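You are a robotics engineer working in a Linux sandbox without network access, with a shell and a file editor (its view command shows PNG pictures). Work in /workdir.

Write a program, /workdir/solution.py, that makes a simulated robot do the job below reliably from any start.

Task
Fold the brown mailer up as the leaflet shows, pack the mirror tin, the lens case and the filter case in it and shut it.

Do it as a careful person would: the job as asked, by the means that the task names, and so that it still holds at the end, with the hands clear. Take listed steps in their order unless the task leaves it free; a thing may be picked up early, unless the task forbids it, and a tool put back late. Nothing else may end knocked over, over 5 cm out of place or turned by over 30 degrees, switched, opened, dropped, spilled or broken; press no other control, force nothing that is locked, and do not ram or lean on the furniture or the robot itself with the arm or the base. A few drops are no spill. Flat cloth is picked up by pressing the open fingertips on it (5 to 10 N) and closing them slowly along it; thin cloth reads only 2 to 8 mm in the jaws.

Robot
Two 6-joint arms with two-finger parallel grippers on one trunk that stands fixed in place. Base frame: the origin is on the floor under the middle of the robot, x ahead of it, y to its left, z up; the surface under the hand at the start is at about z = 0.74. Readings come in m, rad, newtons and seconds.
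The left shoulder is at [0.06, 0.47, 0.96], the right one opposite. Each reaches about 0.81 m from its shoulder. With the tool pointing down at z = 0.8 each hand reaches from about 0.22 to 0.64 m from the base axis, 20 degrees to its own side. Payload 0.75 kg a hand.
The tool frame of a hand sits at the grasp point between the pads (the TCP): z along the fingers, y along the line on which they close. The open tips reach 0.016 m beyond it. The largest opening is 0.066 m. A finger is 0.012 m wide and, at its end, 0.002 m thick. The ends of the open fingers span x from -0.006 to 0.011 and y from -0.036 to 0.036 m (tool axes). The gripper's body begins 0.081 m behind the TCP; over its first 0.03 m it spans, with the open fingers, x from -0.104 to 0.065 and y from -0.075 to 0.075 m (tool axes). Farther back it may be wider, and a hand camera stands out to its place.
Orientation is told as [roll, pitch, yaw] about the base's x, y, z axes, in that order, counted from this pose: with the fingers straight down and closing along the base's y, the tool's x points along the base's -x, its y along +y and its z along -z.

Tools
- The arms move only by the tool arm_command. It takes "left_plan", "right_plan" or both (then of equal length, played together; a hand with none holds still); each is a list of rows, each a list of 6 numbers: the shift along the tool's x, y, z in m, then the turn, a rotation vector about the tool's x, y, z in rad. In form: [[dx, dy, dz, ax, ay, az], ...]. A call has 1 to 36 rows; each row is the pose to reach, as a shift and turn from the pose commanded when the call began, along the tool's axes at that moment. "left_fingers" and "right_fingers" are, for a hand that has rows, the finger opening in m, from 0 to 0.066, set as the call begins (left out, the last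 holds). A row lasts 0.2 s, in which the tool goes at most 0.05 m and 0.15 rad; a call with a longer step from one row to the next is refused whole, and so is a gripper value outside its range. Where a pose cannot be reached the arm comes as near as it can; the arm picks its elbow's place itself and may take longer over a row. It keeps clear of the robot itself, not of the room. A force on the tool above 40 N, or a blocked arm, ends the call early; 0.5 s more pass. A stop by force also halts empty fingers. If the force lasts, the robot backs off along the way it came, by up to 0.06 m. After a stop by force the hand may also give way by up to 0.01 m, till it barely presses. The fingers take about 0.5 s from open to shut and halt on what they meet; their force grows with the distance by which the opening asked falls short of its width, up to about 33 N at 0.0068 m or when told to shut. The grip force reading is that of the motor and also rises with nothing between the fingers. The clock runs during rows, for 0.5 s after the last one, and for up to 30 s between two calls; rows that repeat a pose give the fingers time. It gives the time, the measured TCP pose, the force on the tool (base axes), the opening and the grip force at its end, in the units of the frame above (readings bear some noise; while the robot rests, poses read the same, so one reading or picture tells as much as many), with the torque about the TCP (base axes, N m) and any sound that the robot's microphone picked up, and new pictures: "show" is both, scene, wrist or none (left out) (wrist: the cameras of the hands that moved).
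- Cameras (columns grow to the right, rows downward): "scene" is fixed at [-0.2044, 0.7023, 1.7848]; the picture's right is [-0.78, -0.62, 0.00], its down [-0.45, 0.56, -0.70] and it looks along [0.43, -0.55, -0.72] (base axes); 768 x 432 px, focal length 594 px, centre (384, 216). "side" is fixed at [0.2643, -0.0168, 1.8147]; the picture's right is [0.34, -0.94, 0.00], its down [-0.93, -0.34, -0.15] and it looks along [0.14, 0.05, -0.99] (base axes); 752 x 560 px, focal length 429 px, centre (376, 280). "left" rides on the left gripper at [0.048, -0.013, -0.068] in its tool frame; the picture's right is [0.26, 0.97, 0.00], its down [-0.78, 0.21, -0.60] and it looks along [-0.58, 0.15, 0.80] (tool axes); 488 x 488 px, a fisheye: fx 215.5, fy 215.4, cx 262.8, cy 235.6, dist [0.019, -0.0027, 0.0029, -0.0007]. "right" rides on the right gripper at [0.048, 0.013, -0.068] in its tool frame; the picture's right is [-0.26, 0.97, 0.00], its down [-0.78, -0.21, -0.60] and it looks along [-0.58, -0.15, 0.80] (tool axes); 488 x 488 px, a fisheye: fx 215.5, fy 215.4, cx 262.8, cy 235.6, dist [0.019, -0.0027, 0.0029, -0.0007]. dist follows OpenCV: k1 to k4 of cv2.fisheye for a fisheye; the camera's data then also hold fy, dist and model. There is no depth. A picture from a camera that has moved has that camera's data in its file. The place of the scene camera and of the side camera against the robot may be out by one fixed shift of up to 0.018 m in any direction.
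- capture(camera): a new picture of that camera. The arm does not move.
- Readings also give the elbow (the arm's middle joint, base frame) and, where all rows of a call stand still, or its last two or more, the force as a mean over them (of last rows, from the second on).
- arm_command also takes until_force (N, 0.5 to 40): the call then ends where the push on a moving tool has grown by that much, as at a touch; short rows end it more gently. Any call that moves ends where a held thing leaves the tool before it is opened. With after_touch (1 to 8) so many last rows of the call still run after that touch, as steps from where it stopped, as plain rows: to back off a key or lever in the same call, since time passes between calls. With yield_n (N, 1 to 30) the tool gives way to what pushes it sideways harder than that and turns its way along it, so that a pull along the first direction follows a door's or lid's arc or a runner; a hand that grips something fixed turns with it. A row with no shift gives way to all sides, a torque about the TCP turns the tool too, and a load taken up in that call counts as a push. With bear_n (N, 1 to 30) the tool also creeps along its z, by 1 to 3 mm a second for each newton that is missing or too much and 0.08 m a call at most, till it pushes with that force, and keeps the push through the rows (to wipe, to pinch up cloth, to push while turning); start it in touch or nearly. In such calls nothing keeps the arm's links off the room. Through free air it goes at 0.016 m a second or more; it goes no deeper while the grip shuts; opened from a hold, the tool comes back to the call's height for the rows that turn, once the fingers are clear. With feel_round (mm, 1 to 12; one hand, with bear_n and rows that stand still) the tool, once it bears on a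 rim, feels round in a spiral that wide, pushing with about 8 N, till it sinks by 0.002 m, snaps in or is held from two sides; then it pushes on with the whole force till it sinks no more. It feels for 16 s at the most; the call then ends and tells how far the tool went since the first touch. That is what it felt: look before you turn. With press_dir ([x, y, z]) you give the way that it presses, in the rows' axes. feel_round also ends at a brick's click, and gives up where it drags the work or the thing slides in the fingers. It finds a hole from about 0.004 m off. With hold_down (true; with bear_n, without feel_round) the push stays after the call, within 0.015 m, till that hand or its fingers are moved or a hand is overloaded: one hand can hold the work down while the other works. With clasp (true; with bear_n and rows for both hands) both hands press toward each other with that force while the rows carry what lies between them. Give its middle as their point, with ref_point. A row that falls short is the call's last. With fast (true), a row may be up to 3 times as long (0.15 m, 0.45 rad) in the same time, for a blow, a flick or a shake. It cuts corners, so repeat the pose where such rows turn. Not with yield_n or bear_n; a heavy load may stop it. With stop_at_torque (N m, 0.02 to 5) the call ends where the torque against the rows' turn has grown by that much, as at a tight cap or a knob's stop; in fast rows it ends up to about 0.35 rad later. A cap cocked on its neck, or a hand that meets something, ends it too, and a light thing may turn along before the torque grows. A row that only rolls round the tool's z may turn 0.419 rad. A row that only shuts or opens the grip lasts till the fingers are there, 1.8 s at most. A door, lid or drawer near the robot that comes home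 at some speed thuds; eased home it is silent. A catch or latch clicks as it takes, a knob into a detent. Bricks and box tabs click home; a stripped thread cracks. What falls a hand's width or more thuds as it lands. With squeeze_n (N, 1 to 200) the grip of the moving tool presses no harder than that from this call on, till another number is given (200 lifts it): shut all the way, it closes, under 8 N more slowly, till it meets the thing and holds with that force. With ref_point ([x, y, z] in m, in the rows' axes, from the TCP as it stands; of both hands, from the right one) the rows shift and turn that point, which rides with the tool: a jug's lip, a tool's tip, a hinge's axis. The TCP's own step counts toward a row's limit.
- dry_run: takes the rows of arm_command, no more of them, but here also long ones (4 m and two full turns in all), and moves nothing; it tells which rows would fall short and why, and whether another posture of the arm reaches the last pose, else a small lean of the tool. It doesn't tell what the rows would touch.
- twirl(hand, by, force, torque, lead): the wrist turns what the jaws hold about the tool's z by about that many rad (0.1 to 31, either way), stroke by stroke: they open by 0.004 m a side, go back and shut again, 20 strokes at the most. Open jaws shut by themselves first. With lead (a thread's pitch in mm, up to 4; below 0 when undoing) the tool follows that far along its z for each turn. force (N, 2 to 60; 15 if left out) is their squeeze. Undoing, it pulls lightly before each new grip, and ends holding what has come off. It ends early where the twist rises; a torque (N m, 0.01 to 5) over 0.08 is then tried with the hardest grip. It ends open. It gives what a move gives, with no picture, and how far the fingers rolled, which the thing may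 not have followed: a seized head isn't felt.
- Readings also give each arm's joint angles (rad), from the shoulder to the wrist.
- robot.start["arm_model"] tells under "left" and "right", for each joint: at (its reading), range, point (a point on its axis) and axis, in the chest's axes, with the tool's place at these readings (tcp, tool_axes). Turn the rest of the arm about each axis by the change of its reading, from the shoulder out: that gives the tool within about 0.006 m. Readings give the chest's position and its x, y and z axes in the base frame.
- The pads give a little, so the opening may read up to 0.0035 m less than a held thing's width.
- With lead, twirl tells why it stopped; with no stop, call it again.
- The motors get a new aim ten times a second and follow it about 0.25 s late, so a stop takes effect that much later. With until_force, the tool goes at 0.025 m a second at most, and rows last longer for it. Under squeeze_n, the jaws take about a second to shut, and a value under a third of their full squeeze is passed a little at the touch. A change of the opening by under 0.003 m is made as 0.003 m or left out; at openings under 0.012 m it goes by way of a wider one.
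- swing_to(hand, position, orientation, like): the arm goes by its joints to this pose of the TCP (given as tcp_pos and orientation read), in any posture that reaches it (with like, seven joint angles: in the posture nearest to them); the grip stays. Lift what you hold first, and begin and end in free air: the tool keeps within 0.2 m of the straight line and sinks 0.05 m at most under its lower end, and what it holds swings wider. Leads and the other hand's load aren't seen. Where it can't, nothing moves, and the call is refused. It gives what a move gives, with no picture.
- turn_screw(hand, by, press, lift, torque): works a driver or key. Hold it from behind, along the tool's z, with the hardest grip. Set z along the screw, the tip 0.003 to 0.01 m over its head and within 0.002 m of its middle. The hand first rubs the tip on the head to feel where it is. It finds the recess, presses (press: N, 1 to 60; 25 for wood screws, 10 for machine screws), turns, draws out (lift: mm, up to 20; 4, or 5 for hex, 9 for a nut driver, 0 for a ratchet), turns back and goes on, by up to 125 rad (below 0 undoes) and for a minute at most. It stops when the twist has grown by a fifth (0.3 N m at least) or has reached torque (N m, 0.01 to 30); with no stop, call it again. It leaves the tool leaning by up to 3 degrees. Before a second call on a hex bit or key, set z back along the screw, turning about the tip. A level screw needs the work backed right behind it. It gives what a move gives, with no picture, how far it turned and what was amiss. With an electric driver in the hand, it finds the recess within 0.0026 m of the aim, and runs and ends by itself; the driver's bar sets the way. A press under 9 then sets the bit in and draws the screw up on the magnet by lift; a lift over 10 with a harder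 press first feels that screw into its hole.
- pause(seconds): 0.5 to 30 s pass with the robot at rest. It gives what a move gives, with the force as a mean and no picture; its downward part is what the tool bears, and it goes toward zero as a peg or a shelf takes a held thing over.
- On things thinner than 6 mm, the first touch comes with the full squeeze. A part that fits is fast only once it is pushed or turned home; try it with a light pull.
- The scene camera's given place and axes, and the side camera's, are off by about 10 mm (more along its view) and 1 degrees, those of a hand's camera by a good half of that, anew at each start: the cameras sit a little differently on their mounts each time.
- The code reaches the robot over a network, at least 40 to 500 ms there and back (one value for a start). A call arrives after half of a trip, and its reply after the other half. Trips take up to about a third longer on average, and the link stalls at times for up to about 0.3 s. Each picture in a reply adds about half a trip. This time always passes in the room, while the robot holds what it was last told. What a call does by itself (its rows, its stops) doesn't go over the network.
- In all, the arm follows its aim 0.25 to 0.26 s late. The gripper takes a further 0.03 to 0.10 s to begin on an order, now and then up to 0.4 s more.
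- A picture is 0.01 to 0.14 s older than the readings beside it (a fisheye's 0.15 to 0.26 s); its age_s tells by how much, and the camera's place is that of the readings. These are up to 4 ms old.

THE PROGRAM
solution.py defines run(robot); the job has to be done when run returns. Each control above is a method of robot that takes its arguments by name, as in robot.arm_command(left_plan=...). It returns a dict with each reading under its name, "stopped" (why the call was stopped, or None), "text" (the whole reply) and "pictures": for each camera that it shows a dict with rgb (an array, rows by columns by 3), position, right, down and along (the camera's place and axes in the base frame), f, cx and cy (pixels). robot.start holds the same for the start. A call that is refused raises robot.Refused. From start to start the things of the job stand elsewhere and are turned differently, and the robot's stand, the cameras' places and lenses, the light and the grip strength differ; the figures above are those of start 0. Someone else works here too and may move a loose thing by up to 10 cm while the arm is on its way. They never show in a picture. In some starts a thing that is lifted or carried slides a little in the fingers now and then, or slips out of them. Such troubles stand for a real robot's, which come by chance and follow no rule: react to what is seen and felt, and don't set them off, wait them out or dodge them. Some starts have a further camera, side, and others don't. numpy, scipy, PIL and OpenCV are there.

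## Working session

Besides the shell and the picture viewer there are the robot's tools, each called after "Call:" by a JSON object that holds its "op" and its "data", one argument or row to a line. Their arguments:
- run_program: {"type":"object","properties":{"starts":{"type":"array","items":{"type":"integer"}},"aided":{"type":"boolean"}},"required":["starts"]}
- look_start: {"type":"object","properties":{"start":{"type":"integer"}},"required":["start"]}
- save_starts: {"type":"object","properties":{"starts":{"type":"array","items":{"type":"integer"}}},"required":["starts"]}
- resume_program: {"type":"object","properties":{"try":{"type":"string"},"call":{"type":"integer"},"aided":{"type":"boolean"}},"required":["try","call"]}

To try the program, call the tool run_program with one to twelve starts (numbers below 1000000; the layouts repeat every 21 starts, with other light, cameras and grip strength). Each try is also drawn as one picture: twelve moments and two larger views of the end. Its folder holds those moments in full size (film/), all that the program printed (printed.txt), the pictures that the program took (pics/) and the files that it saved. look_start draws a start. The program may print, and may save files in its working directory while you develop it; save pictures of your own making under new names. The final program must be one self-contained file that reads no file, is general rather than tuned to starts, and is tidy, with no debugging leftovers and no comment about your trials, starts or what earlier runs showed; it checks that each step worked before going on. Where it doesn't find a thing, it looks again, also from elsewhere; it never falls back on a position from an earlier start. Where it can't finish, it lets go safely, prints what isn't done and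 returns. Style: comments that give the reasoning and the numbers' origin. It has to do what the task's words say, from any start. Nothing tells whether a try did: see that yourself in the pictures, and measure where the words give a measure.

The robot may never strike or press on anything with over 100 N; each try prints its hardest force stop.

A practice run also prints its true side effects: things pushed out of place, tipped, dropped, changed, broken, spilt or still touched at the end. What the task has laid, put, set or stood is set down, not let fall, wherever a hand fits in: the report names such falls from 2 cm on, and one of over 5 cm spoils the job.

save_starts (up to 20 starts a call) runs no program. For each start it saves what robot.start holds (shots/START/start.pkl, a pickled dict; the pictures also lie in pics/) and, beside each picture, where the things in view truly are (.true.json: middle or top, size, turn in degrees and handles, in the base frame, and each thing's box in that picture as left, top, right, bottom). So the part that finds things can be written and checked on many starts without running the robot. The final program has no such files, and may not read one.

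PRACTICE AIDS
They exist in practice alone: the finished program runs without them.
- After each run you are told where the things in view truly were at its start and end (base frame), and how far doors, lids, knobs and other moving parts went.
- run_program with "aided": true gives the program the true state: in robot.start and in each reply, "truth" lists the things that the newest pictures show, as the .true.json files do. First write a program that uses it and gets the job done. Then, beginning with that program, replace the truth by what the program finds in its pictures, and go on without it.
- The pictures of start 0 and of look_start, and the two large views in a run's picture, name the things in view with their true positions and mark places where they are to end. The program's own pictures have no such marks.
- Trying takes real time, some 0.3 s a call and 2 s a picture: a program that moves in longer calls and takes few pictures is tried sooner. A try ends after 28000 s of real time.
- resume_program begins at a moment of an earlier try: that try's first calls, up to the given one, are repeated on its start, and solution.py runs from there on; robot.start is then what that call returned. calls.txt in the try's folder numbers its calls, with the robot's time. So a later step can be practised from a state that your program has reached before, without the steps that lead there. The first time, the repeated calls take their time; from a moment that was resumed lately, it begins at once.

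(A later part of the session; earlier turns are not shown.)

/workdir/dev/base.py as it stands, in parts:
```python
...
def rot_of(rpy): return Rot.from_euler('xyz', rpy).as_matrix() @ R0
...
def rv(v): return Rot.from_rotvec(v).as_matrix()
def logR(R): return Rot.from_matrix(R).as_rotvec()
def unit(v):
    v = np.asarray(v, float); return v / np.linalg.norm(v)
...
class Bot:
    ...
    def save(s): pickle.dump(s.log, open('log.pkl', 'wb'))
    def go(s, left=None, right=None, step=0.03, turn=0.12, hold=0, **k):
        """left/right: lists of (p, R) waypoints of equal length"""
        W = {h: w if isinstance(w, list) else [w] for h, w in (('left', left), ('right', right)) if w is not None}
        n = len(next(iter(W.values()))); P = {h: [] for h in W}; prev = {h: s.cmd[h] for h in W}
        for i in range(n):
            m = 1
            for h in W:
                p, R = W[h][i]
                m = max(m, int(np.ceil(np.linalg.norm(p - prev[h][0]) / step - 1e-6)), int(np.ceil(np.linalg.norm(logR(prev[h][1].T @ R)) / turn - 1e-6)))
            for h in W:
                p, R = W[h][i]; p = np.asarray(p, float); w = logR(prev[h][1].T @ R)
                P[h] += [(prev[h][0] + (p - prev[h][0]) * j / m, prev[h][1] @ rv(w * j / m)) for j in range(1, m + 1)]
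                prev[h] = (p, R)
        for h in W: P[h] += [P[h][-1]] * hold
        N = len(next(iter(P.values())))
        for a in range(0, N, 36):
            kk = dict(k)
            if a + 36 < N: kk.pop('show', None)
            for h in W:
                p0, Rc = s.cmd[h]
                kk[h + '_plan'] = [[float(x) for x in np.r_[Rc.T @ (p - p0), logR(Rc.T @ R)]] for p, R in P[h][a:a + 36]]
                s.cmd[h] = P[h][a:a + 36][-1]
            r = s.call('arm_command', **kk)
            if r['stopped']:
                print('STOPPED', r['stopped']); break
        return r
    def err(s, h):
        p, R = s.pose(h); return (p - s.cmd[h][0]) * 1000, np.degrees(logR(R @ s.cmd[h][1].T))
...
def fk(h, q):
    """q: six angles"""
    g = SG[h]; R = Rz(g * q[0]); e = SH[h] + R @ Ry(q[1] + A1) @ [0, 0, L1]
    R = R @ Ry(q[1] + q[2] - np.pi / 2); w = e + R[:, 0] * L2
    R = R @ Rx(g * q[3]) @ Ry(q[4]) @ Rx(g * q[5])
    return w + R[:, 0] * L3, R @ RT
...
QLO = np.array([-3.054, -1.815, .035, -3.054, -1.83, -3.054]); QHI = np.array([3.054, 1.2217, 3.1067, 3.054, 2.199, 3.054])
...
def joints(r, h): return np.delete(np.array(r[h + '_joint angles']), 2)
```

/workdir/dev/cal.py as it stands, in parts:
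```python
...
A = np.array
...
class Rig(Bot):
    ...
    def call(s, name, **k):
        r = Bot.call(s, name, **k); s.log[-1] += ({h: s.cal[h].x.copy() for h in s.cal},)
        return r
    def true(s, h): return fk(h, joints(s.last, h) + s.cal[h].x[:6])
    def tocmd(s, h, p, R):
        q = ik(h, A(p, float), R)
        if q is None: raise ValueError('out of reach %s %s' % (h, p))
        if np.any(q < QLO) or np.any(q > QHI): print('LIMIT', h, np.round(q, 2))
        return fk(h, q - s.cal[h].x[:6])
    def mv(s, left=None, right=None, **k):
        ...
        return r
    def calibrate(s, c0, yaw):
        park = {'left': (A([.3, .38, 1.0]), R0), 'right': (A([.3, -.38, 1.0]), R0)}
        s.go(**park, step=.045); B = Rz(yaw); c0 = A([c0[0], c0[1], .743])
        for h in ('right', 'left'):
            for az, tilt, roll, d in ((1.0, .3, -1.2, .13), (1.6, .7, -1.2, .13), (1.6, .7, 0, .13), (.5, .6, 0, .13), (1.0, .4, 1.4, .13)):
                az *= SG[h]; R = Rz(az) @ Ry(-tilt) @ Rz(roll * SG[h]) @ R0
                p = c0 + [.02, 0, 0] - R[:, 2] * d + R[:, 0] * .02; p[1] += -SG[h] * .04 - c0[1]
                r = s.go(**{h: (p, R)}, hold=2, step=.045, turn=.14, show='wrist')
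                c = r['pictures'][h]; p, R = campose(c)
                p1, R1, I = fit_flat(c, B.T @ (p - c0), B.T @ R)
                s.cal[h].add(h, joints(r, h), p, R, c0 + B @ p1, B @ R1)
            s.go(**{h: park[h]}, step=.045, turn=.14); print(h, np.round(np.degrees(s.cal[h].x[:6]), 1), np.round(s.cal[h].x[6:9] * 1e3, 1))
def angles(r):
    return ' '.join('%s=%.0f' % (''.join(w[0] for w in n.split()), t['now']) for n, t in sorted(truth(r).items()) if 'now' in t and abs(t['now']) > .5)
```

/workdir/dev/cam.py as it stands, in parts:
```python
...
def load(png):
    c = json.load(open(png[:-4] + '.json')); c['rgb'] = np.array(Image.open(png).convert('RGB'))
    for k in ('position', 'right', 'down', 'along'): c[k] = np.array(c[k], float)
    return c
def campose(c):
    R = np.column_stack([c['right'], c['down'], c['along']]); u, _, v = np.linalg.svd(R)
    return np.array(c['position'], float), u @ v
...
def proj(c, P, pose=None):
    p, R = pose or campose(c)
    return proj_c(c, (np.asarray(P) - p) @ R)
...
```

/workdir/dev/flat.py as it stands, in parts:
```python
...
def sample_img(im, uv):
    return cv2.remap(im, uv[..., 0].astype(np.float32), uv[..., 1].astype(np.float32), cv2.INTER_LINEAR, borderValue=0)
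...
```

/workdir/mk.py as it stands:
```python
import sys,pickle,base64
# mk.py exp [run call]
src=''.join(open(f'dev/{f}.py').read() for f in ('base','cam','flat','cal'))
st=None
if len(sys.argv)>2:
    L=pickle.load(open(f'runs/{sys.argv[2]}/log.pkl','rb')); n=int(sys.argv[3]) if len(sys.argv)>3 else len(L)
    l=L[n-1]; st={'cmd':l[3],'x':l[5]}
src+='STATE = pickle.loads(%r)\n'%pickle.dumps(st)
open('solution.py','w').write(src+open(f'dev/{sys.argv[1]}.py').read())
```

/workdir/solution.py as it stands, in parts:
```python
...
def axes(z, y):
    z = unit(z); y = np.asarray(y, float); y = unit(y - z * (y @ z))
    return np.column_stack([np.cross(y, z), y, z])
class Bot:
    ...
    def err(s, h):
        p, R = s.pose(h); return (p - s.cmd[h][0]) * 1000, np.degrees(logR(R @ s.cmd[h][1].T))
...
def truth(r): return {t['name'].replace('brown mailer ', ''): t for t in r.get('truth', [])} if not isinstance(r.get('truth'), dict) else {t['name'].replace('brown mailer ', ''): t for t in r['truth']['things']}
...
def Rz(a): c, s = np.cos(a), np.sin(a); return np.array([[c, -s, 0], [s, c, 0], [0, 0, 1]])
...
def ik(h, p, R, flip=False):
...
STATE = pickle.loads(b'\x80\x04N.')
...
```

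View /workdir/v/a.png

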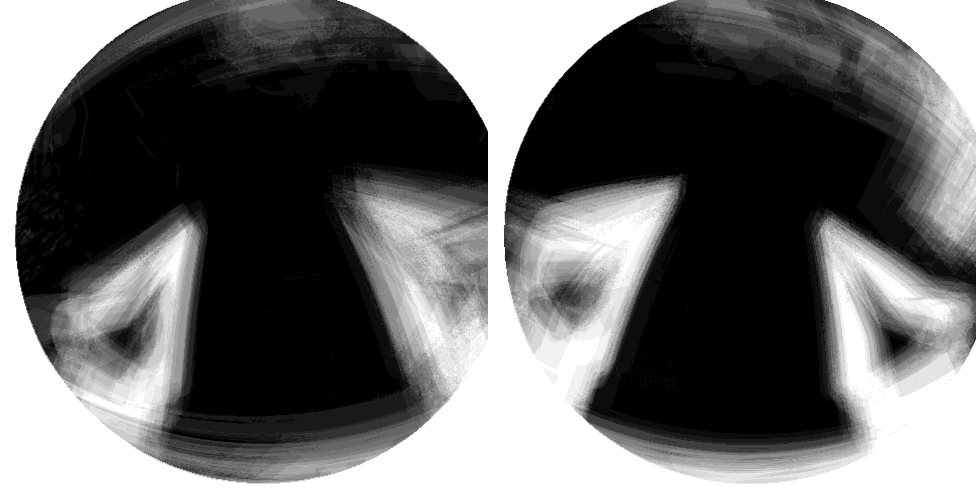

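```bash
cd /workdir; cat > t6.py <<'E'
for f in ('base','cam'): exec(open(f'dev/{f}.py').read())
c=load('runs/002_start0/pics/002_right.png'); im=(255*(c['rgb']/255.)**.5).astype(np.uint8)
im=cv2.resize(im[130:450,20:488],None,fx=3,fy=3,interpolation=cv2.INTER_CUBIC)
s=1
pc=np.array([.048+.0015,.013*s-.003,-.068]); Rc=rv(np.radians([-25.6,-33.4,100.8]))
for y in (-.033,.033):
    for x in (-.006,.006,.011):
        u=proj(c,[x,y,.016],(pc,Rc)); cv2.circle(im,(int((u[0]-20)*3+1),int((u[1]-130)*3+1)),3,(255,0,0),-1)
    for z in (0,-.02,-.04,-.06):
      for x in (-.006,.006):
        u=proj(c,[x,y,z],(pc,Rc)); cv2.circle(im,(int((u[0]-20)*3+1),int((u[1]-130)*3+1)),3,(0,255,0),-1)
Image.fromarray(im).save('v/a.png')
E
python3 t6.py
```

```text
(no output)
```

View /workdir/v/a.png

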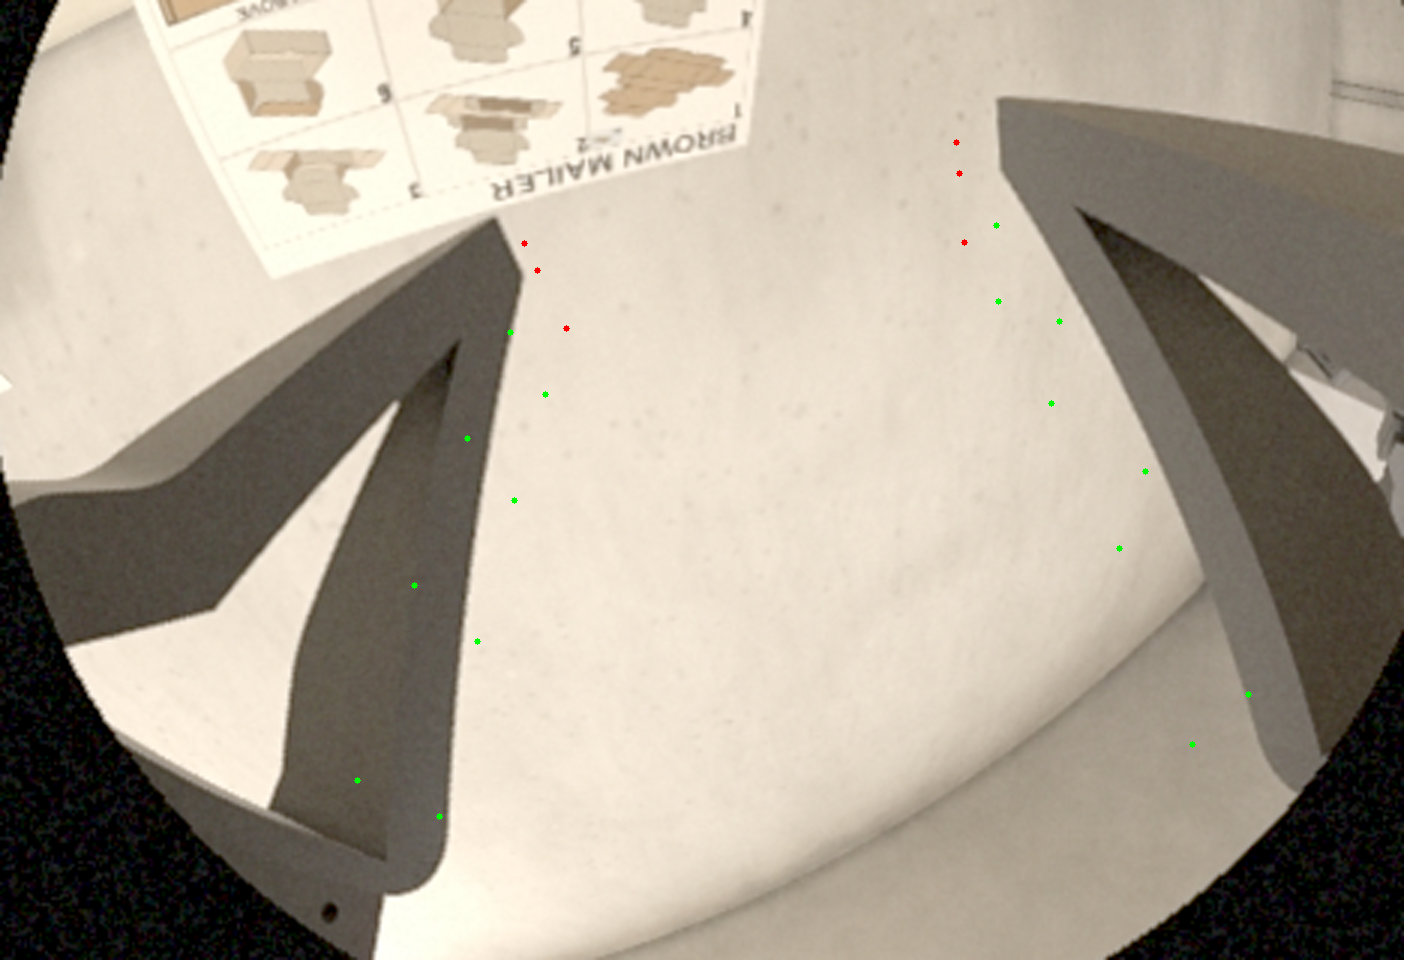

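```bash
cd /workdir; cat > t7.py <<'E'
for f in ('base','cam','flat'): exec(open(f'dev/{f}.py').read())
from scipy.optimize import least_squares
V=[]
for h in ('right','left'):
    ms=[];ds=[]
    for s in range(20):
        d=pickle.load(open(f'shots/{s}/start.pkl','rb')); c=d['pictures'][h]; p,R=campose(c); tR=rot_of(d[h+'_orientation'])
        ms.append(np.r_[tR.T@(p-d[h+'_tcp_pos']),logR(tR.T@R)]); ds.append((s,c))
    m=np.mean(ms,0); print(h,m)
    for s,c in ds: V.append(dict(h=h,s=s,c=c,p=m[:3],R=rv(m[3:]),x=np.zeros(6),w=.066))
M=np.array([-.006,.006,-.012,.0,.022,.02,.0,.0,.002,.0])  # xa,xb,xa2,ya2,xb2,yb2,y0, xb-off, yb-off, ztip
def pts(M,w):
    P=[];T=[];S=[]
    for sg in (-1,1):
        y=w/2+M[6]; z=.016+M[9]
        for k,(a,b,us) in enumerate((((M[1],y,z),(M[0],y,z),np.linspace(.25,.75,6)),((M[0],y,z),(M[2],y+M[3],-.03),np.linspace(.06,1,14)),((M[4],y+M[5],-.02),(M[1]+M[7],y+M[8],z),np.linspace(.2,.92,12)))):
            a=np.array(a)*[1,sg,1];b=np.array(b)*[1,sg,1]
            for u in us: P.append(a+(b-a)*u);T.append(unit(b-a));S.append(sg)
    return np.array(P),np.array(T),np.array(S)
def pose(v,x): return v['p']+x[:3],rv(x[3:])@v['R']
def match(v,M,L):
    P,T,S=pts(M,v['w']); c=v['c']; ps=pose(v,v['x']); uv=proj(c,P,ps); t=proj(c,P+T*1e-4,ps)-uv; n=np.c_[t[:,1],-t[:,0]]; n/=np.linalg.norm(n,axis=1)[:,None]; n*=-S[:,None]
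    lum=cv2.GaussianBlur(c['rgb'].astype(np.float32).mean(2),(0,0),.6)
    s=np.arange(-L-2,L+2.01,.5); Lu=sample_img(lum,uv[:,None]+s[None,:,None]*n[:,None]); d=Lu[:,4:]-Lu[:,:-4]; d=np.where(Lu[:,:-4]<90,d,0); sm=s[2:-2]
    k=np.clip(d.argmax(1),1,d.shape[1]-2); i=np.arange(len(P)); a,b,e=d[i,k-1],d[i,k],d[i,k+1]
    off=sm[k]+.5*np.clip(.5*(a-e)/(a-2*b+e-1e-9),-1,1); v['tgt']=uv+off[:,None]*n; v['n']=n; v['g']=b>25
def resid(v,M,x): return ((proj(v['c'],pts(M,v['w'])[0],pose(v,x))-v['tgt'])*v['n']).sum(1)*v['g']
for L in (30,30,20,12,8,5,3,3,3):
    for v in V: match(v,M,L)
    for it in range(3):
        N=len(M)+6*len(V); H=np.zeros((N,N)); g=np.zeros(N); m=len(M)
        for j,v in enumerate(V):
            r=resid(v,M,v['x']); J=np.stack([(resid(v,M+np.eye(m)[k]*1e-6,v['x'])-r)/1e-6 for k in range(m)]+[(resid(v,M,v['x']+np.eye(6)[k]*1e-6)-r)/1e-6 for k in range(6)],1)
            w=1/(1+(r/max(.5,L/5))**2)/max(.5,L/5)**2; ix=np.r_[np.arange(m),m+6*j+np.arange(6)]
            H[np.ix_(ix,ix)]+=J.T@(J*w[:,None]); g[ix]+=J.T@(w*r); pr=1/np.array([.004]*3+[.007]*3)**2
            H[ix[m:],ix[m:]]+=pr; g[ix[m:]]+=pr*v['x']
        H[np.arange(m),np.arange(m)]+=1/.003**2
        for k,val in ((7,0),(8,.002)): H[k,k]+=1e7 if k==7 else 1e5; g[k]+=(1e7 if k==7 else 1e5)*(M[k]-val)
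        dx=-np.linalg.solve(H,g); M=M+dx[:m]
        for j,v in enumerate(V): v['x']=v['x']+dx[m+6*j:m+6*j+6]
    print(L,np.round(M*1e3,1),np.median([np.median(abs(resid(v,M,v['x'])[v['g']])) for v in V]))
X=np.array([v['x'] for v in V]); print(X.mean(0),X.std(0))
for v in V:
    if v['s'] in (2,5,19,9): print(v['h'],v['s'],np.round(v['x'][:3]*1e3,1),np.round(np.degrees(v['x'][3:]),1),v['g'].sum(),np.round(np.sqrt((resid(v,M,v['x'])**2).mean()),2))
E
python3 t7.py
```

```text
right [ 0.0477  0.0127 -0.0683 -0.4478 -0.5824  1.7591]
left [ 0.0478 -0.0126 -0.0682 -0.5437 -0.4186  1.2641]
30 [  0.4  10.5 -14.    3.8  15.   16.3  -1.5   0.    1.7  -5.2] 0.5480664076946207
30 [  5.1  13.4  -7.3   3.4  18.3  13.4  -4.5   0.    1.8 -11.5] 0.3093313208147296
20 [  7.6  15.5  -3.1   2.9  19.5  10.7  -6.2   0.    1.8 -15.8] 0.2006919066235155
12 [  9.3  16.7  -0.5   2.7  20.3   9.5  -7.2   0.    1.8 -18.5] 0.14533148928549255
8 [ 10.2  17.5   0.9   2.6  20.7   8.7  -7.8   0.    1.8 -20.1] 0.123682055254312
5 [ 10.6  17.9   1.6   2.4  21.    8.3  -8.1  -0.    1.7 -20.7] 0.09385975185079759
3 [ 10.5  17.7   1.4   2.5  21.    8.4  -7.9  -0.    1.8 -20.3] 0.0863035006149594
3 [ 11.   18.2   2.3   2.3  21.2   7.8  -8.3   0.    1.7 -21.5] 0.090757074579201
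3 [ 11.3  18.4   2.7   2.3  21.3   7.6  -8.5   0.    1.8 -21.9] 0.08560830493298022
[-0.     -0.0001  0.     -0.001  -0.     -0.0008] [0.0035 0.0042 0.0038 0.0037 0.0036 0.0054]
right 2 [-1.5 -3.3  2.1] [ 0.1 -0.5 -0. ] 64 0.19
right 5 [ 3.9 -5.2 -2.9] [-0.2  0.   0.6] 64 0.2
right 9 [-3.2 -7.8  7.2] [0.2 0.3 0. ] 64 0.13
right 19 [ 1.1 -6.5 -2.3] [-0.2  0.1  0.4] 64 0.13
left 2 [-1.5  3.8 -4.4] [-0.2 -0.1 -0.5] 64 0.15
left 5 [-1.6  2.7  1.7] [-0.3 -0.1 -0. ] 64 0.15
left 9 [-0.1  7.9 -1.5] [ 0.1 -0.1 -0.5] 62 0.68
left 19 [-2.6  2.4 -1.1] [-0.2  0.1 -0. ] 63 0.13
```

```bash
cd /workdir; sed -i 's/for k,val in ((7,0),(8,.002)): H\[k,k\]+=1e7 if k==7 else 1e5; g\[k\]+=(1e7 if k==7 else 1e5)\*(M\[k\]-val)/for k,val,W in ((7,0,1e9),(8,.002,1e9),(9,0,1e12),(3,0,1e9)): H[k,k]+=W; g[k]+=W*(M[k]-val)/' t7.py; python3 t7.py | tail -11
```

```text
3 [-1.3  8.3 -9.7  0.2 18.4  8.6 -0.1  0.   2.  -0. ] 0.18083721098082203
3 [-1.3  8.3 -9.7  0.2 18.4  8.5 -0.1 -0.   2.  -0. ] 0.1778985135419192
[-0.      0.      0.     -0.     -0.0001 -0.0002] [0.0041 0.0037 0.0052 0.0202 0.0081 0.0068]
right 2 [-1.6 -2.4  2.9] [-1.2 -0.7 -0.4] 64 0.26
right 5 [ 4.5 -4.3 -3.9] [-1.1  0.4  0.3] 64 0.37
right 9 [-4.  -7.4 10. ] [-0.5  0.  -0.2] 63 0.2
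right 19 [ 1.2 -6.  -2.8] [-1.   0.2  0.2] 64 0.24
left 2 [-1.6  3.1 -5.4] [ 1.  -0.3 -0.2] 64 0.22
left 5 [-2.1  1.9  2.1] [ 1.1 -0.   0.4] 63 0.21
left 9 [-0.3  7.6 -1.5] [ 0.8 -0.1 -0.2] 63 0.72
left 19 [-2.9  1.6 -1.2] [ 1.1 -0.2  0.3] 64 0.27
```

```bash
cd /workdir; sed -i 's/,(3,0,1e9))/)/' t7.py; python3 t7.py | tail -11
```

```text
3 [ -1.2   8.5 -17.2   4.3  15.9  17.1  -0.2   0.    2.   -0. ] 0.0845571102889815
3 [ -1.2   8.5 -17.2   4.3  15.9  17.2  -0.2  -0.    2.   -0. ] 0.0835921968230807
[ 0.     -0.0001  0.0007 -0.001   0.0001 -0.0008] [0.0046 0.0032 0.0051 0.0041 0.0053 0.0055]
right 2 [-1.6 -0.1  3.6] [ 0.1 -0.7 -0. ] 64 0.19
right 5 [ 5.4 -2.7 -3.1] [-0.3 -0.1  0.5] 64 0.21
right 9 [-4.3 -6.3 10.3] [0.1 0.3 0. ] 63 0.13
right 19 [ 1.5 -4.3 -2.4] [-0.2 -0.   0.4] 64 0.14
left 2 [-1.9  0.8 -5.1] [-0.2 -0.2 -0.5] 64 0.16
left 5 [-2.3 -0.8  2.8] [-0.3  0.  -0. ] 63 0.16
left 9 [-0.   6.3 -1.2] [ 0.1 -0.3 -0.5] 62 0.68
left 19 [-3.5 -0.9 -0.8] [-0.2  0.1 -0. ] 64 0.15
```

```bash
cd /workdir
cat >> dev/cal.py <<'E'
class Frame:
    def __init__(s, c, yaw): s.c = A([c[0], c[1], .74]); s.B = Rz(yaw)
    def tip(s, p, R, side=0, w=0.0):
        """pose of the TCP for a fingertip at p (mm, blank frame, z above table)"""
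        R = s.B @ R
        return s.c + s.B @ (A(p) / 1000) - R @ [.0036, side * w / 2, .016], R
    def where(s, b, h, side=0):
        p, R = b.true(h); return s.B.T @ (p + R @ [.0036, side * b.last[h + '_grip_width'] / 2, .016] - s.c) * 1000
def show(b, F, h, side, tag):
    T = truth(b.last); m = T.get('brown mailer')
    print(tag, h[0], np.round(F.where(b, h, side), 1), 'lag', np.round(F.B.T @ b.err(h)[0]), 'F', np.round(F.B.T @ b.last[h + '_wrist_force'], 1), 'w%.1f' % (b.last[h + '_grip_width'] * 1e3), angles(b.last),
          (np.round(F.B.T @ (m['centre'] - F.c) * 1e3).tolist(), m['yaw'], m['tilt']) if m else '', b.last.get('sound', ''))
def cs(deg): return np.cos(np.radians(deg)), np.sin(np.radians(deg))
E
cat > dev/e4.py <<'E'
def run(robot):
    b = Rig(robot, STATE); F = Frame([.367, .065], np.radians(-97))
    RL = axes([.5, .1, -.86], [0, 1, 0])
    c, s = cs(50); RR = axes([-c, 0, -s], [-s, 0, c])
    print([np.round(ik('right', *F.tip([225, 25, 0], axes([-c, 0, -s], [-k * s, 0, k * c]), -k, .066)), 2) for k in (1, -1)])
    b.mv(left=[F.tip([-30, 0, 100], RL), F.tip([-30, 0, 20], RL)], right=[F.tip([228, 25, 100], RR, -1, .066), F.tip([228, 25, 20], RR, -1, .066)], left_fingers=0.)
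    b.call('capture', camera='side')
    b.mv(left=F.tip([-30, 0, -15], RL), step=.005); show(b, F, 'left', 0, 'hold')
    for z in (5, 0, -5, -10, -15):
        b.mv(right=F.tip([228, 25, z], RR, -1, .066)); show(b, F, 'right', -1, 'down%d' % z)
    for x in (220, 213, 208, 203):
        b.mv(right=F.tip([x, 25, -10], RR, -1, .066)); show(b, F, 'right', -1, 'in%d' % x)
    b.call('capture', camera='right'); b.call('capture', camera='side')
    for z in (0, 5, 10, 15, 25):
        b.mv(right=F.tip([203, 25, z], RR, -1, .066)); show(b, F, 'right', -1, 'up%d' % z)
    for x, z in ((190, 25), (170, 30), (150, 40), (130, 45), (110, 45), (90, 45), (70, 45), (130, 45)):
        b.mv(right=F.tip([x, 25, z], RR, -1, .066)); show(b, F, 'right', -1, 'go%d,%d' % (x, z))
    b.call('capture', camera='right')
    b.save()
E
python3 mk.py e4 004_start9 13
```

```text
(no output)
```

Call:
{"op": "resume_program", "data": {
  "try": "004_start9",
  "call": 13,
  "aided": true
}}

```text
start 9: the program ran to its end; ended at 63 s after 28 calls; force stops 0; side effects: optics mailer is still touched; picture: runs/005_start9/film.png
truly, at the start (base frame, m): brown mailer middle [0.367, 0.065, 0.741], turned -97.0 degrees; mirror tin middle [0.365, 0.356, 0.748], turned 42.0 degrees; brown mailer inside top [0.371, 0.064, 0.743], turned -97.0 degrees; lens case middle [0.554, 0.258, 0.748], turned -77.0 degrees; filter case middle [0.257, -0.204, 0.748], turned 59.0 degrees; brown mailer right wall top middle [0.349, -0.089, 0.741], turned to -0.0 degrees (shut 90.0, open 0.0); brown mailer right outer wall middle [0.352, -0.057, 0.741], turned to -0.0 degrees (shut 90.0, open 0.0); brown mailer right inner wall middle [0.345, -0.12, 0.741], turned to -0.0 degrees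 (shut 90.0, open 0.0); brown mailer right front ear middle [0.275, -0.037, 0.741], turned to -0.0 degrees (shut 90.0, open 0.0); brown mailer right back ear middle [0.432, -0.056, 0.741], turned to 0.0 degrees (shut 90.0, open 0.0); brown mailer right lid wing middle [0.513, -0.056, 0.741], turned to 0.0 degrees (shut 90.0, open 0.0); brown mailer front wall middle [0.287, 0.074, 0.741], turned to 0.0 degrees (shut 90.0, open 0.0); brown mailer back wall middle [0.447, 0.055, 0.741], turned to -0.0 degrees (shut 90.0, open 0.0); brown mailer left inner wall middle [0.389, 0.25, 0.741], turned to -0.0 degrees (shut 90.0, open 0.0); brown mailer left wall top middle [0.385, 0.219, 0.741], turned to -0.0 degrees (shut 90.0, open 0.0); brown mailer lid middle [0.525, 0.046, 0.741], turned to -0.0 degrees (shut 90.0, open 0.0)
truly, at the end (base frame, m): brown mailer middle [0.374, 0.056, 0.741], turned -97.0 degrees; mirror tin middle [0.365, 0.356, 0.748], turned 42.0 degrees; brown mailer inside top [0.378, 0.055, 0.743], turned -97.0 degrees; lens case middle [0.554, 0.258, 0.748], turned -77.0 degrees; filter case middle [0.257, -0.204, 0.748], turned 59.0 degrees; brown mailer back wall middle [0.454, 0.047, 0.741], turned to 0.0 degrees (shut 90.0, open 0.0); brown mailer right outer wall middle [0.36, -0.066, 0.742], turned to 0.2 degrees (shut 90.0, open 0.0); brown mailer right back ear middle [0.439, -0.065, 0.742], turned to 0.3 degrees (shut 90.0, open 0.0); brown mailer left back ear middle [0.465, 0.158, 0.742], turned to 0.0 degrees (shut 90.0, open 0.0); brown mailer right wall top middle [0.356, -0.098, 0.742], turned to -0.0 degrees (shut 90.0, open 0.0); brown mailer left outer wall middle [0.388, 0.178, 0.742], turned to 0.0 degrees (shut 90.0, open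 0.0); brown mailer right inner wall middle [0.352, -0.129, 0.742], turned to -0.0 degrees (shut 90.0, open 0.0); brown mailer left wall top middle [0.392, 0.21, 0.742], turned to -0.0 degrees (shut 90.0, open 0.0); brown mailer front wall middle [0.294, 0.065, 0.742], turned to 0.1 degrees (shut 90.0, open 0.0); brown mailer right front ear middle [0.282, -0.047, 0.742], turned to -0.0 degrees (shut 90.0, open 0.0); brown mailer lid middle [0.532, 0.037, 0.742], turned to -0.0 degrees (shut 90.0, open 0.0)
truly, parts that move: brown mailer right wall top turns from 90 (shut) to 0 (open) degrees: -0 at the start, -0 to -0 on the way, -0 at the end; brown mailer right outer wall turns from 90 (shut) to 0 (open) degrees: -0 at the start, -0 to 0.2 on the way, 0.2 at the end; brown mailer right inner wall turns from 90 (shut) to 0 (open) degrees: -0 at the start, -0 to -0 on the way, -0 at the end; brown mailer right front ear turns from 90 (shut) to 0 (open) degrees: -0 at the start, -0 to -0 on the way, -0 at the end; brown mailer right back ear turns from 90 (shut) to 0 (open) degrees: 0 at the start, 0 to 0.3 on the way, 0.3 at the end; brown mailer right lid wing turns from 90 (shut) to 0 (open) degrees: 0 at the start, 0 to 0 on the way, 0 at the end; brown mailer front wall turns from 90 (shut) to 0 (open) degrees: 0 at the start, 0 to 0.1 on the way, 0.1 at the end; brown mailer back wall turns from 90 (shut) to 0 (open) degrees: -0 at the start, -0 to -0 on the way, 0 at the end
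[array([ 0.59,  0.54,  2.09,  1.54,  0.51, -0.69]), array([0.6 , 0.53, 2.11, 1.57, 0.5 , 2.42])]
hold l [-25.5  43.6   2.9] lag [ 7. 46. 18.] F [-5.9 -8.9 19.5] w0.0  ([6.0, 6.0, 1.0], -97.0, 0) 
down5 r [210.6  85.9   5.8] lag [-18.  55.   1.] F [ 3.4 -3.7  2.7] w66.0  ([6.0, 6.0, 1.0], -97.0, 0) 
down0 r [210.1  86.4   0.6] lag [-18.  56.   1.] F [ 4.1 -3.4  2.7] w66.0  ([7.0, 6.0, 1.0], -97.0, 0) 
down-5 r [209.9  86.6   0.6] lag [-19.  56.   6.] F [ 9.1 -6.8 11.1] w65.4  ([7.0, 7.0, 1.0], -97.0, 0) 
down-10 r [209.1  86.9   0.5] lag [-19.  57.  10.] F [ 15.  -11.2  19.8] w65.1  ([7.0, 7.0, 1.0], -97.0, 0) 
down-15 r [210.   87.3  -0.7] lag [-19.  57.  15.] F [ 19.2 -13.5  26.8] w64.5  ([7.0, 7.0, 1.0], -97.0, 0) 
in220 r [209.4  86.4  -0.2] lag [-11.  57.  10.] F [20.  -8.9 22.4] w65.1  ([7.0, 7.0, 1.0], -97.0, 0) 
in213 r [205.3  88.6   0.2] lag [-8. 59. 10.] F [20.8 -7.  22.8] w65.4  ([7.0, 7.0, 1.0], -97.0, 0) 
in208 r [201.8  89.8   0.2] lag [-7. 60. 10.] F [18.4 -4.7 19.1] w65.7  ([7.0, 7.0, 1.0], -97.0, 0) 
in203 r [197.1  90.5   0.7] lag [-6. 60. 11.] F [17.1 -2.  18.3] w65.7  ([7.0, 7.0, 1.0], -97.0, 0) 
up0 r [191.5  83.9   0.2] lag [-13.  53.   1.] F [-0.4  0.7 -0.2] w66.0  ([8.0, 7.0, 1.0], -97.0, 0) 
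up5 r [186.5  76.7   0.1] lag [-17.  46.  -4.] F [-1.7  1.8 -1.1] w66.0  ([8.0, 7.0, 1.0], -97.0, 0) 
up10 r [187.3  75.9   0.2] lag [-17.  45. -10.] F [-2.1  5.  -1.4] w66.0  ([8.0, 7.0, 1.0], -97.0, 0) 
up15 r [187.8  74.1   0.4] lag [-15.  43. -14.] F [-3.5  4.9 -3.5] w66.0  ([8.0, 7.0, 1.0], -97.0, 0) 
up25 r [188.1  73.4  10.1] lag [-15.  43. -15.] F [-3.1  3.6 -3.3] w66.0  ([8.0, 7.0, 1.0], -97.0, 0) 
go190,25 r [180.3  64.3   9.7] lag [-10.  34. -15.] F [-1.5  1.7 -2.9] w66.0  ([8.0, 8.0, 1.0], -97.0, 0) 
go170,30 r [165.8  54.2  11.3] lag [ -5.  24. -18.] F [ 0.2  0.9 -2.4] w66.0  ([8.0, 8.0, 1.0], -97.0, 0) 
go150,40 r [146.8  46.   23.1] lag [ -2.  15. -18.] F [ 0.8 -1.1 -2.4] w66.0  ([8.0, 8.0, 1.0], -97.0, 0) 
go130,45 r [127.3  37.5  30.2] lag [ -2.   6. -16.] F [ 0.7 -0.6 -2.8] w66.0  ([8.0, 8.0, 1.0], -97.0, 0) 
go110,45 r [107.9  30.1  38.7] lag [-1. -1. -7.] F [ 2.1 -2.4 -0.5] w66.0  ([8.0, 8.0, 1.0], -97.0, 0) 
go90,45 r [87.8 25.2 51.1] lag [-1. -7.  5.] F [ 4.5 -3.2  1. ] w66.0  ([8.0, 8.0, 1.0], -97.0, 0) 
go70,45 r [69.2 17.  53.6] lag [  2. -16.   7.] F [ 4.6 -3.7  0.4] w66.0  ([8.0, 8.0, 1.0], -97.0, 0) 
go130,45 r [121.9  39.2  33.1] lag [ -7.   8. -13.] F [-4.9  4.9 -2. ] w66.0  ([8.0, 8.0, 1.0], -97.0, 0)
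```

```bash
cd /workdir; cat > lg.py <<'E'
import sys
exec(open('dev/base.py').read())
L=pickle.load(open(f'runs/{sys.argv[1]}/log.pkl','rb'))
a,b=(int(sys.argv[2]),int(sys.argv[3])) if len(sys.argv)>2 else (0,99)
known=('time_s','left_','right_','chest','left j','right j')
for i,l in list(enumerate(L))[a:b]:
    r=l[2]
    if 'time_s' not in r: continue
    s=''
    for h in ('left','right'):
        if h+'_plan' in l[1]: s+=' %s e%s a%s q%s'%(h[0],np.round((r[h+'_tcp_pos']-l[3][h][0])*1e3),np.round(np.degrees(logR(rot_of(r[h+'_orientation'])@l[3][h][1].T))),np.round(joints(r,h),2))
    print(i+1,s,[x for x in r['text'].split('\n') if not x.startswith(known)])
E
python3 lg.py 004_start9; python3 lg.py 005_start9 0 5; head -3 runs/005_start9/calls.txt
```

```text
1  l e[ 4.  1. -1.] a[ 0.  0. -0.] q[ 0.35 -0.3   2.09 -0.    1.36  0.35] r e[ 3.  2. -3.] a[0. 0. 0.] q[ 0.36 -0.3   2.1   0.    1.34  0.35] []
2  r e[-2. -4.  5.] a[-0. -0. -0.] q[0.94 0.4  1.7  0.02 0.74 1.13] []
3  r e[2. 3. 9.] a[ 1. -1. -0.] q[ 0.59  0.4   1.98  1.11  0.65 -0.69] []
4  r e[-1.  1.  6.] a[ 0. -0.  0.] q[ 0.55  0.44  1.94  1.1   0.68 -1.92] []
5  r e[ 35. -24. -12.] a[ 2. -0. 26.] q[ 0.88  0.34  2.13  0.92  0.08 -0.96] ["right hand out of reach, approached as far as the arm can: row 5 (row 5: the arm can't take that pose from this posture; short by 0.004 m and 0.035 rad)"]
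6  r e[31.  6.  2.] a[ 3. -2. 26.] q[ 0.72  0.47  1.66  0.45  0.71 -2.43] []
7  r e[160.  -2. -17.] a[ 3. -1. 26.] q[ 0.19  0.18  1.6   0.05  1.35 -0.28] []
8  l e[ 2.  5. -0.] a[ 1. -1.  0.] q[0.94 0.42 1.7  0.   0.74 1.14] []
9  l e[4. 0. 5.] a[ 0. -1.  0.] q[ 0.59  0.4   1.97  1.09  0.65 -0.69] []
10  l e[-1.  1.  2.] a[ 0. -1. -0.] q[ 0.55  0.45  1.94  1.09  0.67 -1.92] []
11  l e[ 35.  28. -16.] a[ -1.  -1. -26.] q[ 0.88  0.34  2.14  0.91  0.06 -0.96] ["left hand out of reach, approached as far as the arm can: row 5 (row 5: the arm can't take that pose from this posture; short by 0.004 m and 0.035 rad)"]
12  l e[33. -5. -0.] a[ -2.  -2. -26.] q[ 0.72  0.48  1.65  0.43  0.72 -2.42] []
13  l e[160.   0. -16.] a[ -2.  -1. -27.] q[ 0.2   0.18  1.6   0.04  1.34 -0.28] []
1  l e[38. -5.  1.] a[ -2.  -1. -26.] q[ 0.62  0.71  1.59  0.78  0.78 -2.04] r e[59. 12.  4.] a[ 3. -2. 26.] q[ 0.47  0.68  1.66  0.96  0.91 -0.51] []
3  l e[ 45. -13.  18.] a[ -3.  -3. -26.] q[ 0.62  0.77  1.57  0.83  0.75 -2.1 ] []
4  r e[57. 11.  1.] a[ 3. -1. 26.] q[ 0.48  0.72  1.66  0.97  0.89 -0.53] []
5  r e[57. 12.  1.] a[ 3. -1. 26.] q[ 0.48  0.74  1.65  0.98  0.89 -0.54] []
1 2.0 s arm_command
2 4.6 s arm_command
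3 6.9 s arm_command
```

```bash
cd /workdir; python3 - <<'E'
s=open('dev/base.py').read()
s=s.replace("""            r = s.call('arm_command', **kk)
""","""            r = s.call('arm_command', **kk)
            odd = [x for x in r['text'].split('\\n') if 'short' in x or 'reach' in x]
            if odd: print('SHORT', len(s.log), odd)
""")
s=s.replace("""        N = len(next(iter(P.values())))
""","""        N = len(next(iter(P.values())))
        for h in W:
            Q = [ik(h, *x) for x in P[h]]
            if any(q is None for q in Q): print('UNREACHABLE', h)
            elif min(q[4] for q in Q) < .15 or np.any(np.max(Q, 0) > QHI) or np.any(np.min(Q, 0) < QLO): print('RISKY', h, np.round(np.min(Q, 0), 2), np.round(np.max(Q, 0), 2))
""")
open('dev/base.py','w').write(s)
s=open('dev/cal.py').read()
s=s.replace("((1.0, .3, -1.2, .13), (1.6, .7, -1.2, .13), (1.6, .7, 0, .13), (.5, .6, 0, .13), (1.0, .4, 1.4, .13))","((1.0, .2, -1.2, .13), (1.7, .7, -1.2, .13), (1.7, .7, 0, .13), (1.2, .25, 0, .13), (.2, .4, .8, .13))")
s=s.replace("""    def calibrate(""","""    def jmv(s, **k):
        W = {}
        for h in ('left', 'right'):
            if h in k:
                w = k.pop(h); Q = [ik(h, *s.cmd[h])] + [ik(h, *s.tocmd(h, *x)) for x in (w if isinstance(w, list) else [w])]
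                W[h] = [fk(h, a + (b - a) * u) for a, b in zip(Q, Q[1:]) for u in np.arange(1, 7) / 6]
        return s.go(**W, **dict(dict(step=.045, turn=.14), **k))
    def calibrate(""")
s=s.replace("r = s.go(**{h: (p, R)}, hold=2, step=.045, turn=.14, show='wrist')","r = s.jmv(**{h: (p, R)}, hold=2, show='wrist')")
s=s.replace("s.go(**{h: park[h]}, step=.045, turn=.14); print","s.jmv(**{h: park[h]}); print")
open('dev/cal.py','w').write(s)
s=open('dev/e4.py').read()
s=s.replace("b = Rig(robot, STATE);","b = Rig(robot, STATE); b.calibrate([.367, .065], np.radians(-97)); print(len(b.log));")
s=s.replace("F.tip([-30, 0, -15], RL), step","F.tip([-30, 0, -6], RL), step").replace("(5, 0, -5, -10, -15)","(5, 0, -4, -8)").replace("25, -10]","25, -5]")
open('dev/e4.py','w').write(s)
E
python3 mk.py e4
```

```text
(no output)
```

Call:
{"op": "run_program", "data": {
  "starts": [9],
  "aided": true
}}

```text
start 9: the program ran to its end; ended at 63 s after 40 calls; force stops 0; side effects: optics mailer is still touched; picture: runs/006_start9/film.png
truly, at the start (base frame, m): brown mailer middle [0.367, 0.065, 0.741], turned -97.0 degrees; mirror tin middle [0.365, 0.356, 0.748], turned 42.0 degrees; brown mailer inside top [0.371, 0.064, 0.743], turned -97.0 degrees; lens case middle [0.554, 0.258, 0.748], turned -77.0 degrees; filter case middle [0.257, -0.204, 0.748], turned 59.0 degrees; brown mailer right wall top middle [0.349, -0.089, 0.741], turned to -0.0 degrees (shut 90.0, open 0.0); brown mailer right outer wall middle [0.352, -0.057, 0.741], turned to -0.0 degrees (shut 90.0, open 0.0); brown mailer right inner wall middle [0.345, -0.12, 0.741], turned to -0.0 degrees (shut 90.0, open 0.0); brown mailer right front ear middle [0.275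, -0.037, 0.741], turned to -0.0 degrees (shut 90.0, open 0.0); brown mailer right back ear middle [0.432, -0.056, 0.741], turned to 0.0 degrees (shut 90.0, open 0.0); brown mailer right lid wing middle [0.513, -0.056, 0.741], turned to 0.0 degrees (shut 90.0, open 0.0); brown mailer front wall middle [0.287, 0.074, 0.741], turned to 0.0 degrees (shut 90.0, open 0.0); brown mailer back wall middle [0.447, 0.055, 0.741], turned to -0.0 degrees (shut 90.0, open 0.0); brown mailer left inner wall middle [0.389, 0.25, 0.741], turned to -0.0 degrees (shut 90.0, open 0.0); brown mailer left wall top middle [0.385, 0.219, 0.741], turned to -0.0 degrees (shut 90.0, open 0.0); brown mailer lid middle [0.525, 0.046, 0.741], turned to -0.0 degrees (shut 90.0, open 0.0)
truly, at the end (base frame, m): brown mailer middle [0.373, 0.065, 0.741], turned -96.0 degrees; mirror tin middle [0.365, 0.356, 0.748], turned 42.0 degrees; brown mailer inside top [0.377, 0.065, 0.743], turned -96.0 degrees; lens case middle [0.554, 0.258, 0.748], turned -77.0 degrees; filter case middle [0.257, -0.204, 0.748], turned 59.0 degrees; brown mailer right outer wall middle [0.361, -0.057, 0.741], turned to 0.0 degrees (shut 90.0, open 0.0); brown mailer right wall top middle [0.358, -0.089, 0.742], turned to 0.3 degrees (shut 90.0, open 0.0); brown mailer left outer wall middle [0.385, 0.187, 0.742], turned to 0.2 degrees (shut 90.0, open 0.0); brown mailer back wall middle [0.453, 0.057, 0.742], turned to 0.0 degrees (shut 90.0, open 0.0); brown mailer right back ear middle [0.441, -0.055, 0.742], turned to 0.1 degrees (shut 90.0, open 0.0); brown mailer front wall middle [0.293, 0.073, 0.742], turned to 0.1 degrees (shut 90.0, open 0.0); brown mailer right inner wall middle [0.355, -0.12, 0.742],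 turned to 0.3 degrees (shut 90.0, open 0.0); brown mailer left back ear middle [0.463, 0.169, 0.742], turned to 0.0 degrees (shut 90.0, open 0.0); brown mailer left front ear middle [0.306, 0.185, 0.742], turned to 0.0 degrees (shut 90.0, open 0.0); brown mailer right front ear middle [0.283, -0.039, 0.742], turned to 0.0 degrees (shut 90.0, open 0.0); brown mailer left wall top middle [0.389, 0.219, 0.742], turned to -0.0 degrees (shut 90.0, open 0.0)
truly, parts that move: brown mailer right wall top turns from 90 (shut) to 0 (open) degrees: -0 at the start, -0 to 4.8 on the way, 0.3 at the end; brown mailer right outer wall turns from 90 (shut) to 0 (open) degrees: -0 at the start, -0 to 0.9 on the way, 0 at the end; brown mailer right inner wall turns from 90 (shut) to 0 (open) degrees: -0 at the start, -0 to 4.8 on the way, 0.3 at the end; brown mailer right front ear turns from 90 (shut) to 0 (open) degrees: -0 at the start, -0 to -0 on the way, 0 at the end; brown mailer right back ear turns from 90 (shut) to 0 (open) degrees: 0 at the start, 0 to 0.1 on the way, 0.1 at the end; brown mailer right lid wing turns from 90 (shut) to 0 (open) degrees: 0 at the start, 0 to 0 on the way, 0 at the end; brown mailer front wall turns from 90 (shut) to 0 (open) degrees: 0 at the start, 0 to 0.1 on the way, 0.1 at the end; brown mailer back wall turns from 90 (shut) to 0 (open) degrees: -0 at the start, -0 to 0.1 on the way, 0 at the end
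right [-1.   0.4 -0.4  1.2  1.6 -3.4] [-4.6 -6.2  9.6]
left [-0.4  0.6 -1.   0.1  2.6 -0.6] [-1.3  7.7 -0.9]
13
[array([ 0.59,  0.54,  2.09,  1.54,  0.51, -0.69]), array([0.6 , 0.53, 2.11, 1.57, 0.5 , 2.42])]
hold l [-29.5   4.2   4.8] lag [ 0.  4. 11.] F [-5.3 -6.1 12.1] w0.0  ([3.0, 2.0, 1.0], -97.0, 0) 
down5 r [225.7  25.6  12.3] lag [-2.  1.  7.] F [ 1.6 -1.9  1.8] w66.0  ([3.0, 2.0, 1.0], -97.0, 0) 
down0 r [225.3  25.7   6.8] lag [-2.  1.  7.] F [ 1.1 -0.3  2.3] w66.0  ([3.0, 2.0, 1.0], -97.0, 0) 
down-4 r [226.   25.6   2. ] lag [-1.  0.  6.] F [ 1.7 -0.9  1.6] w66.0  ([3.0, 2.0, 1.0], -97.0, 0) 
down-8 r [225.5  25.9  -0. ] lag [-2.  1.  9.] F [ 5.2 -2.2  8.2] w66.0  ([3.0, 2.0, 1.0], -97.0, 0) 
in220 r [219.2  24.5   1.1] lag [-1. -0.  6.] F [ 2.5 -2.6  2.1] w66.0  ([3.0, 2.0, 1.0], -97.0, 0) 
in213 r [216.   25.5   0.1] lag [3. 1. 5.] F [ 8.3 -3.   5.3] w66.0  ([3.0, 3.0, 1.0], -96.0, 0) 
in208 r [214.2  28.2   0.3] lag [7. 3. 5.] F [16.3 -5.3  9.6] w66.0  ([1.0, 4.0, 1.0], -96.0, 0) 
in203 r [211.9  31.6   0.4] lag [9. 6. 5.] F [17.7 -5.   9.9] w66.0  ([-1.0, 5.0, 1.0], -96.0, 0) 
up0 r [212.2  30.5  -0.7] lag [9. 7. 0.] F [11.8  0.   3.8] w66.0  ([-1.0, 6.0, 1.0], -96.0, 0) 
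up5 r [211.3  30.7   0.6] lag [ 9.  6. -5.] F [7.7 3.6 0.8] w66.0  ([-1.0, 6.0, 1.0], -96.0, 0) 
up10 r [211.7  27.3   0.3] lag [  8.   4. -10.] F [ 6.7  1.7 -1.4] w66.0  ([-1.0, 6.0, 1.0], -96.0, 0) 
up15 r [211.4  26.4   1.1] lag [  8.   2. -14.] F [ 5.1  4.6 -4.1] w66.0  ([-1.0, 6.0, 1.0], -96.0, 0) 
up25 r [210.9  26.8  11.9] lag [  7.   3. -13.] F [ 4.7  2.5 -3.1] w66.0 riw=5 row=1 rwt=5 ([-2.0, 6.0, 1.0], -96.0, 0) 
go190,25 r [193.6  22.   19.4] lag [ 3. -2. -5.] F [ 1.2 -1.4 -1. ] w66.0  ([-1.0, 6.0, 1.0], -96.0, 0) 
go170,30 r [172.1  22.2  31.6] lag [ 3. -2.  1.] F [ 2.9 -2.6  0.6] w66.0  ([-1.0, 6.0, 1.0], -96.0, 0) 
go150,40 r [152.6  22.6  43.6] lag [ 3. -2.  3.] F [ 3.4 -2.7  1.9] w66.0  ([-1.0, 6.0, 1.0], -96.0, 0) 
go130,45 r [131.8  24.1  50.4] lag [ 2. -1.  5.] F [ 3.7 -2.3  0.9] w66.0  ([-1.0, 6.0, 1.0], -96.0, 0) 
go110,45 r [110.5  24.5  50.8] lag [ 1. -1.  5.] F [ 3.1 -2.2  1.3] w66.0  ([-1.0, 6.0, 1.0], -96.0, 0) 
go90,45 r [91.1 23.5 50.9] lag [ 2. -2.  6.] F [ 4.4 -1.9  2. ] w66.0  ([-1.0, 6.0, 1.0], -96.0, 0) 
go70,45 r [72.1 25.8 50.4] lag [2. 1. 6.] F [ 3.2 -2.4  1.3] w66.0  ([-1.0, 6.0, 1.0], -96.0, 0) 
go130,45 r [130.9  21.6  33.5] lag [  1.  -3. -12.] F [-4.4  2.8 -2.8] w66.0  ([-1.0, 6.0, 1.0], -96.0, 0)
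```

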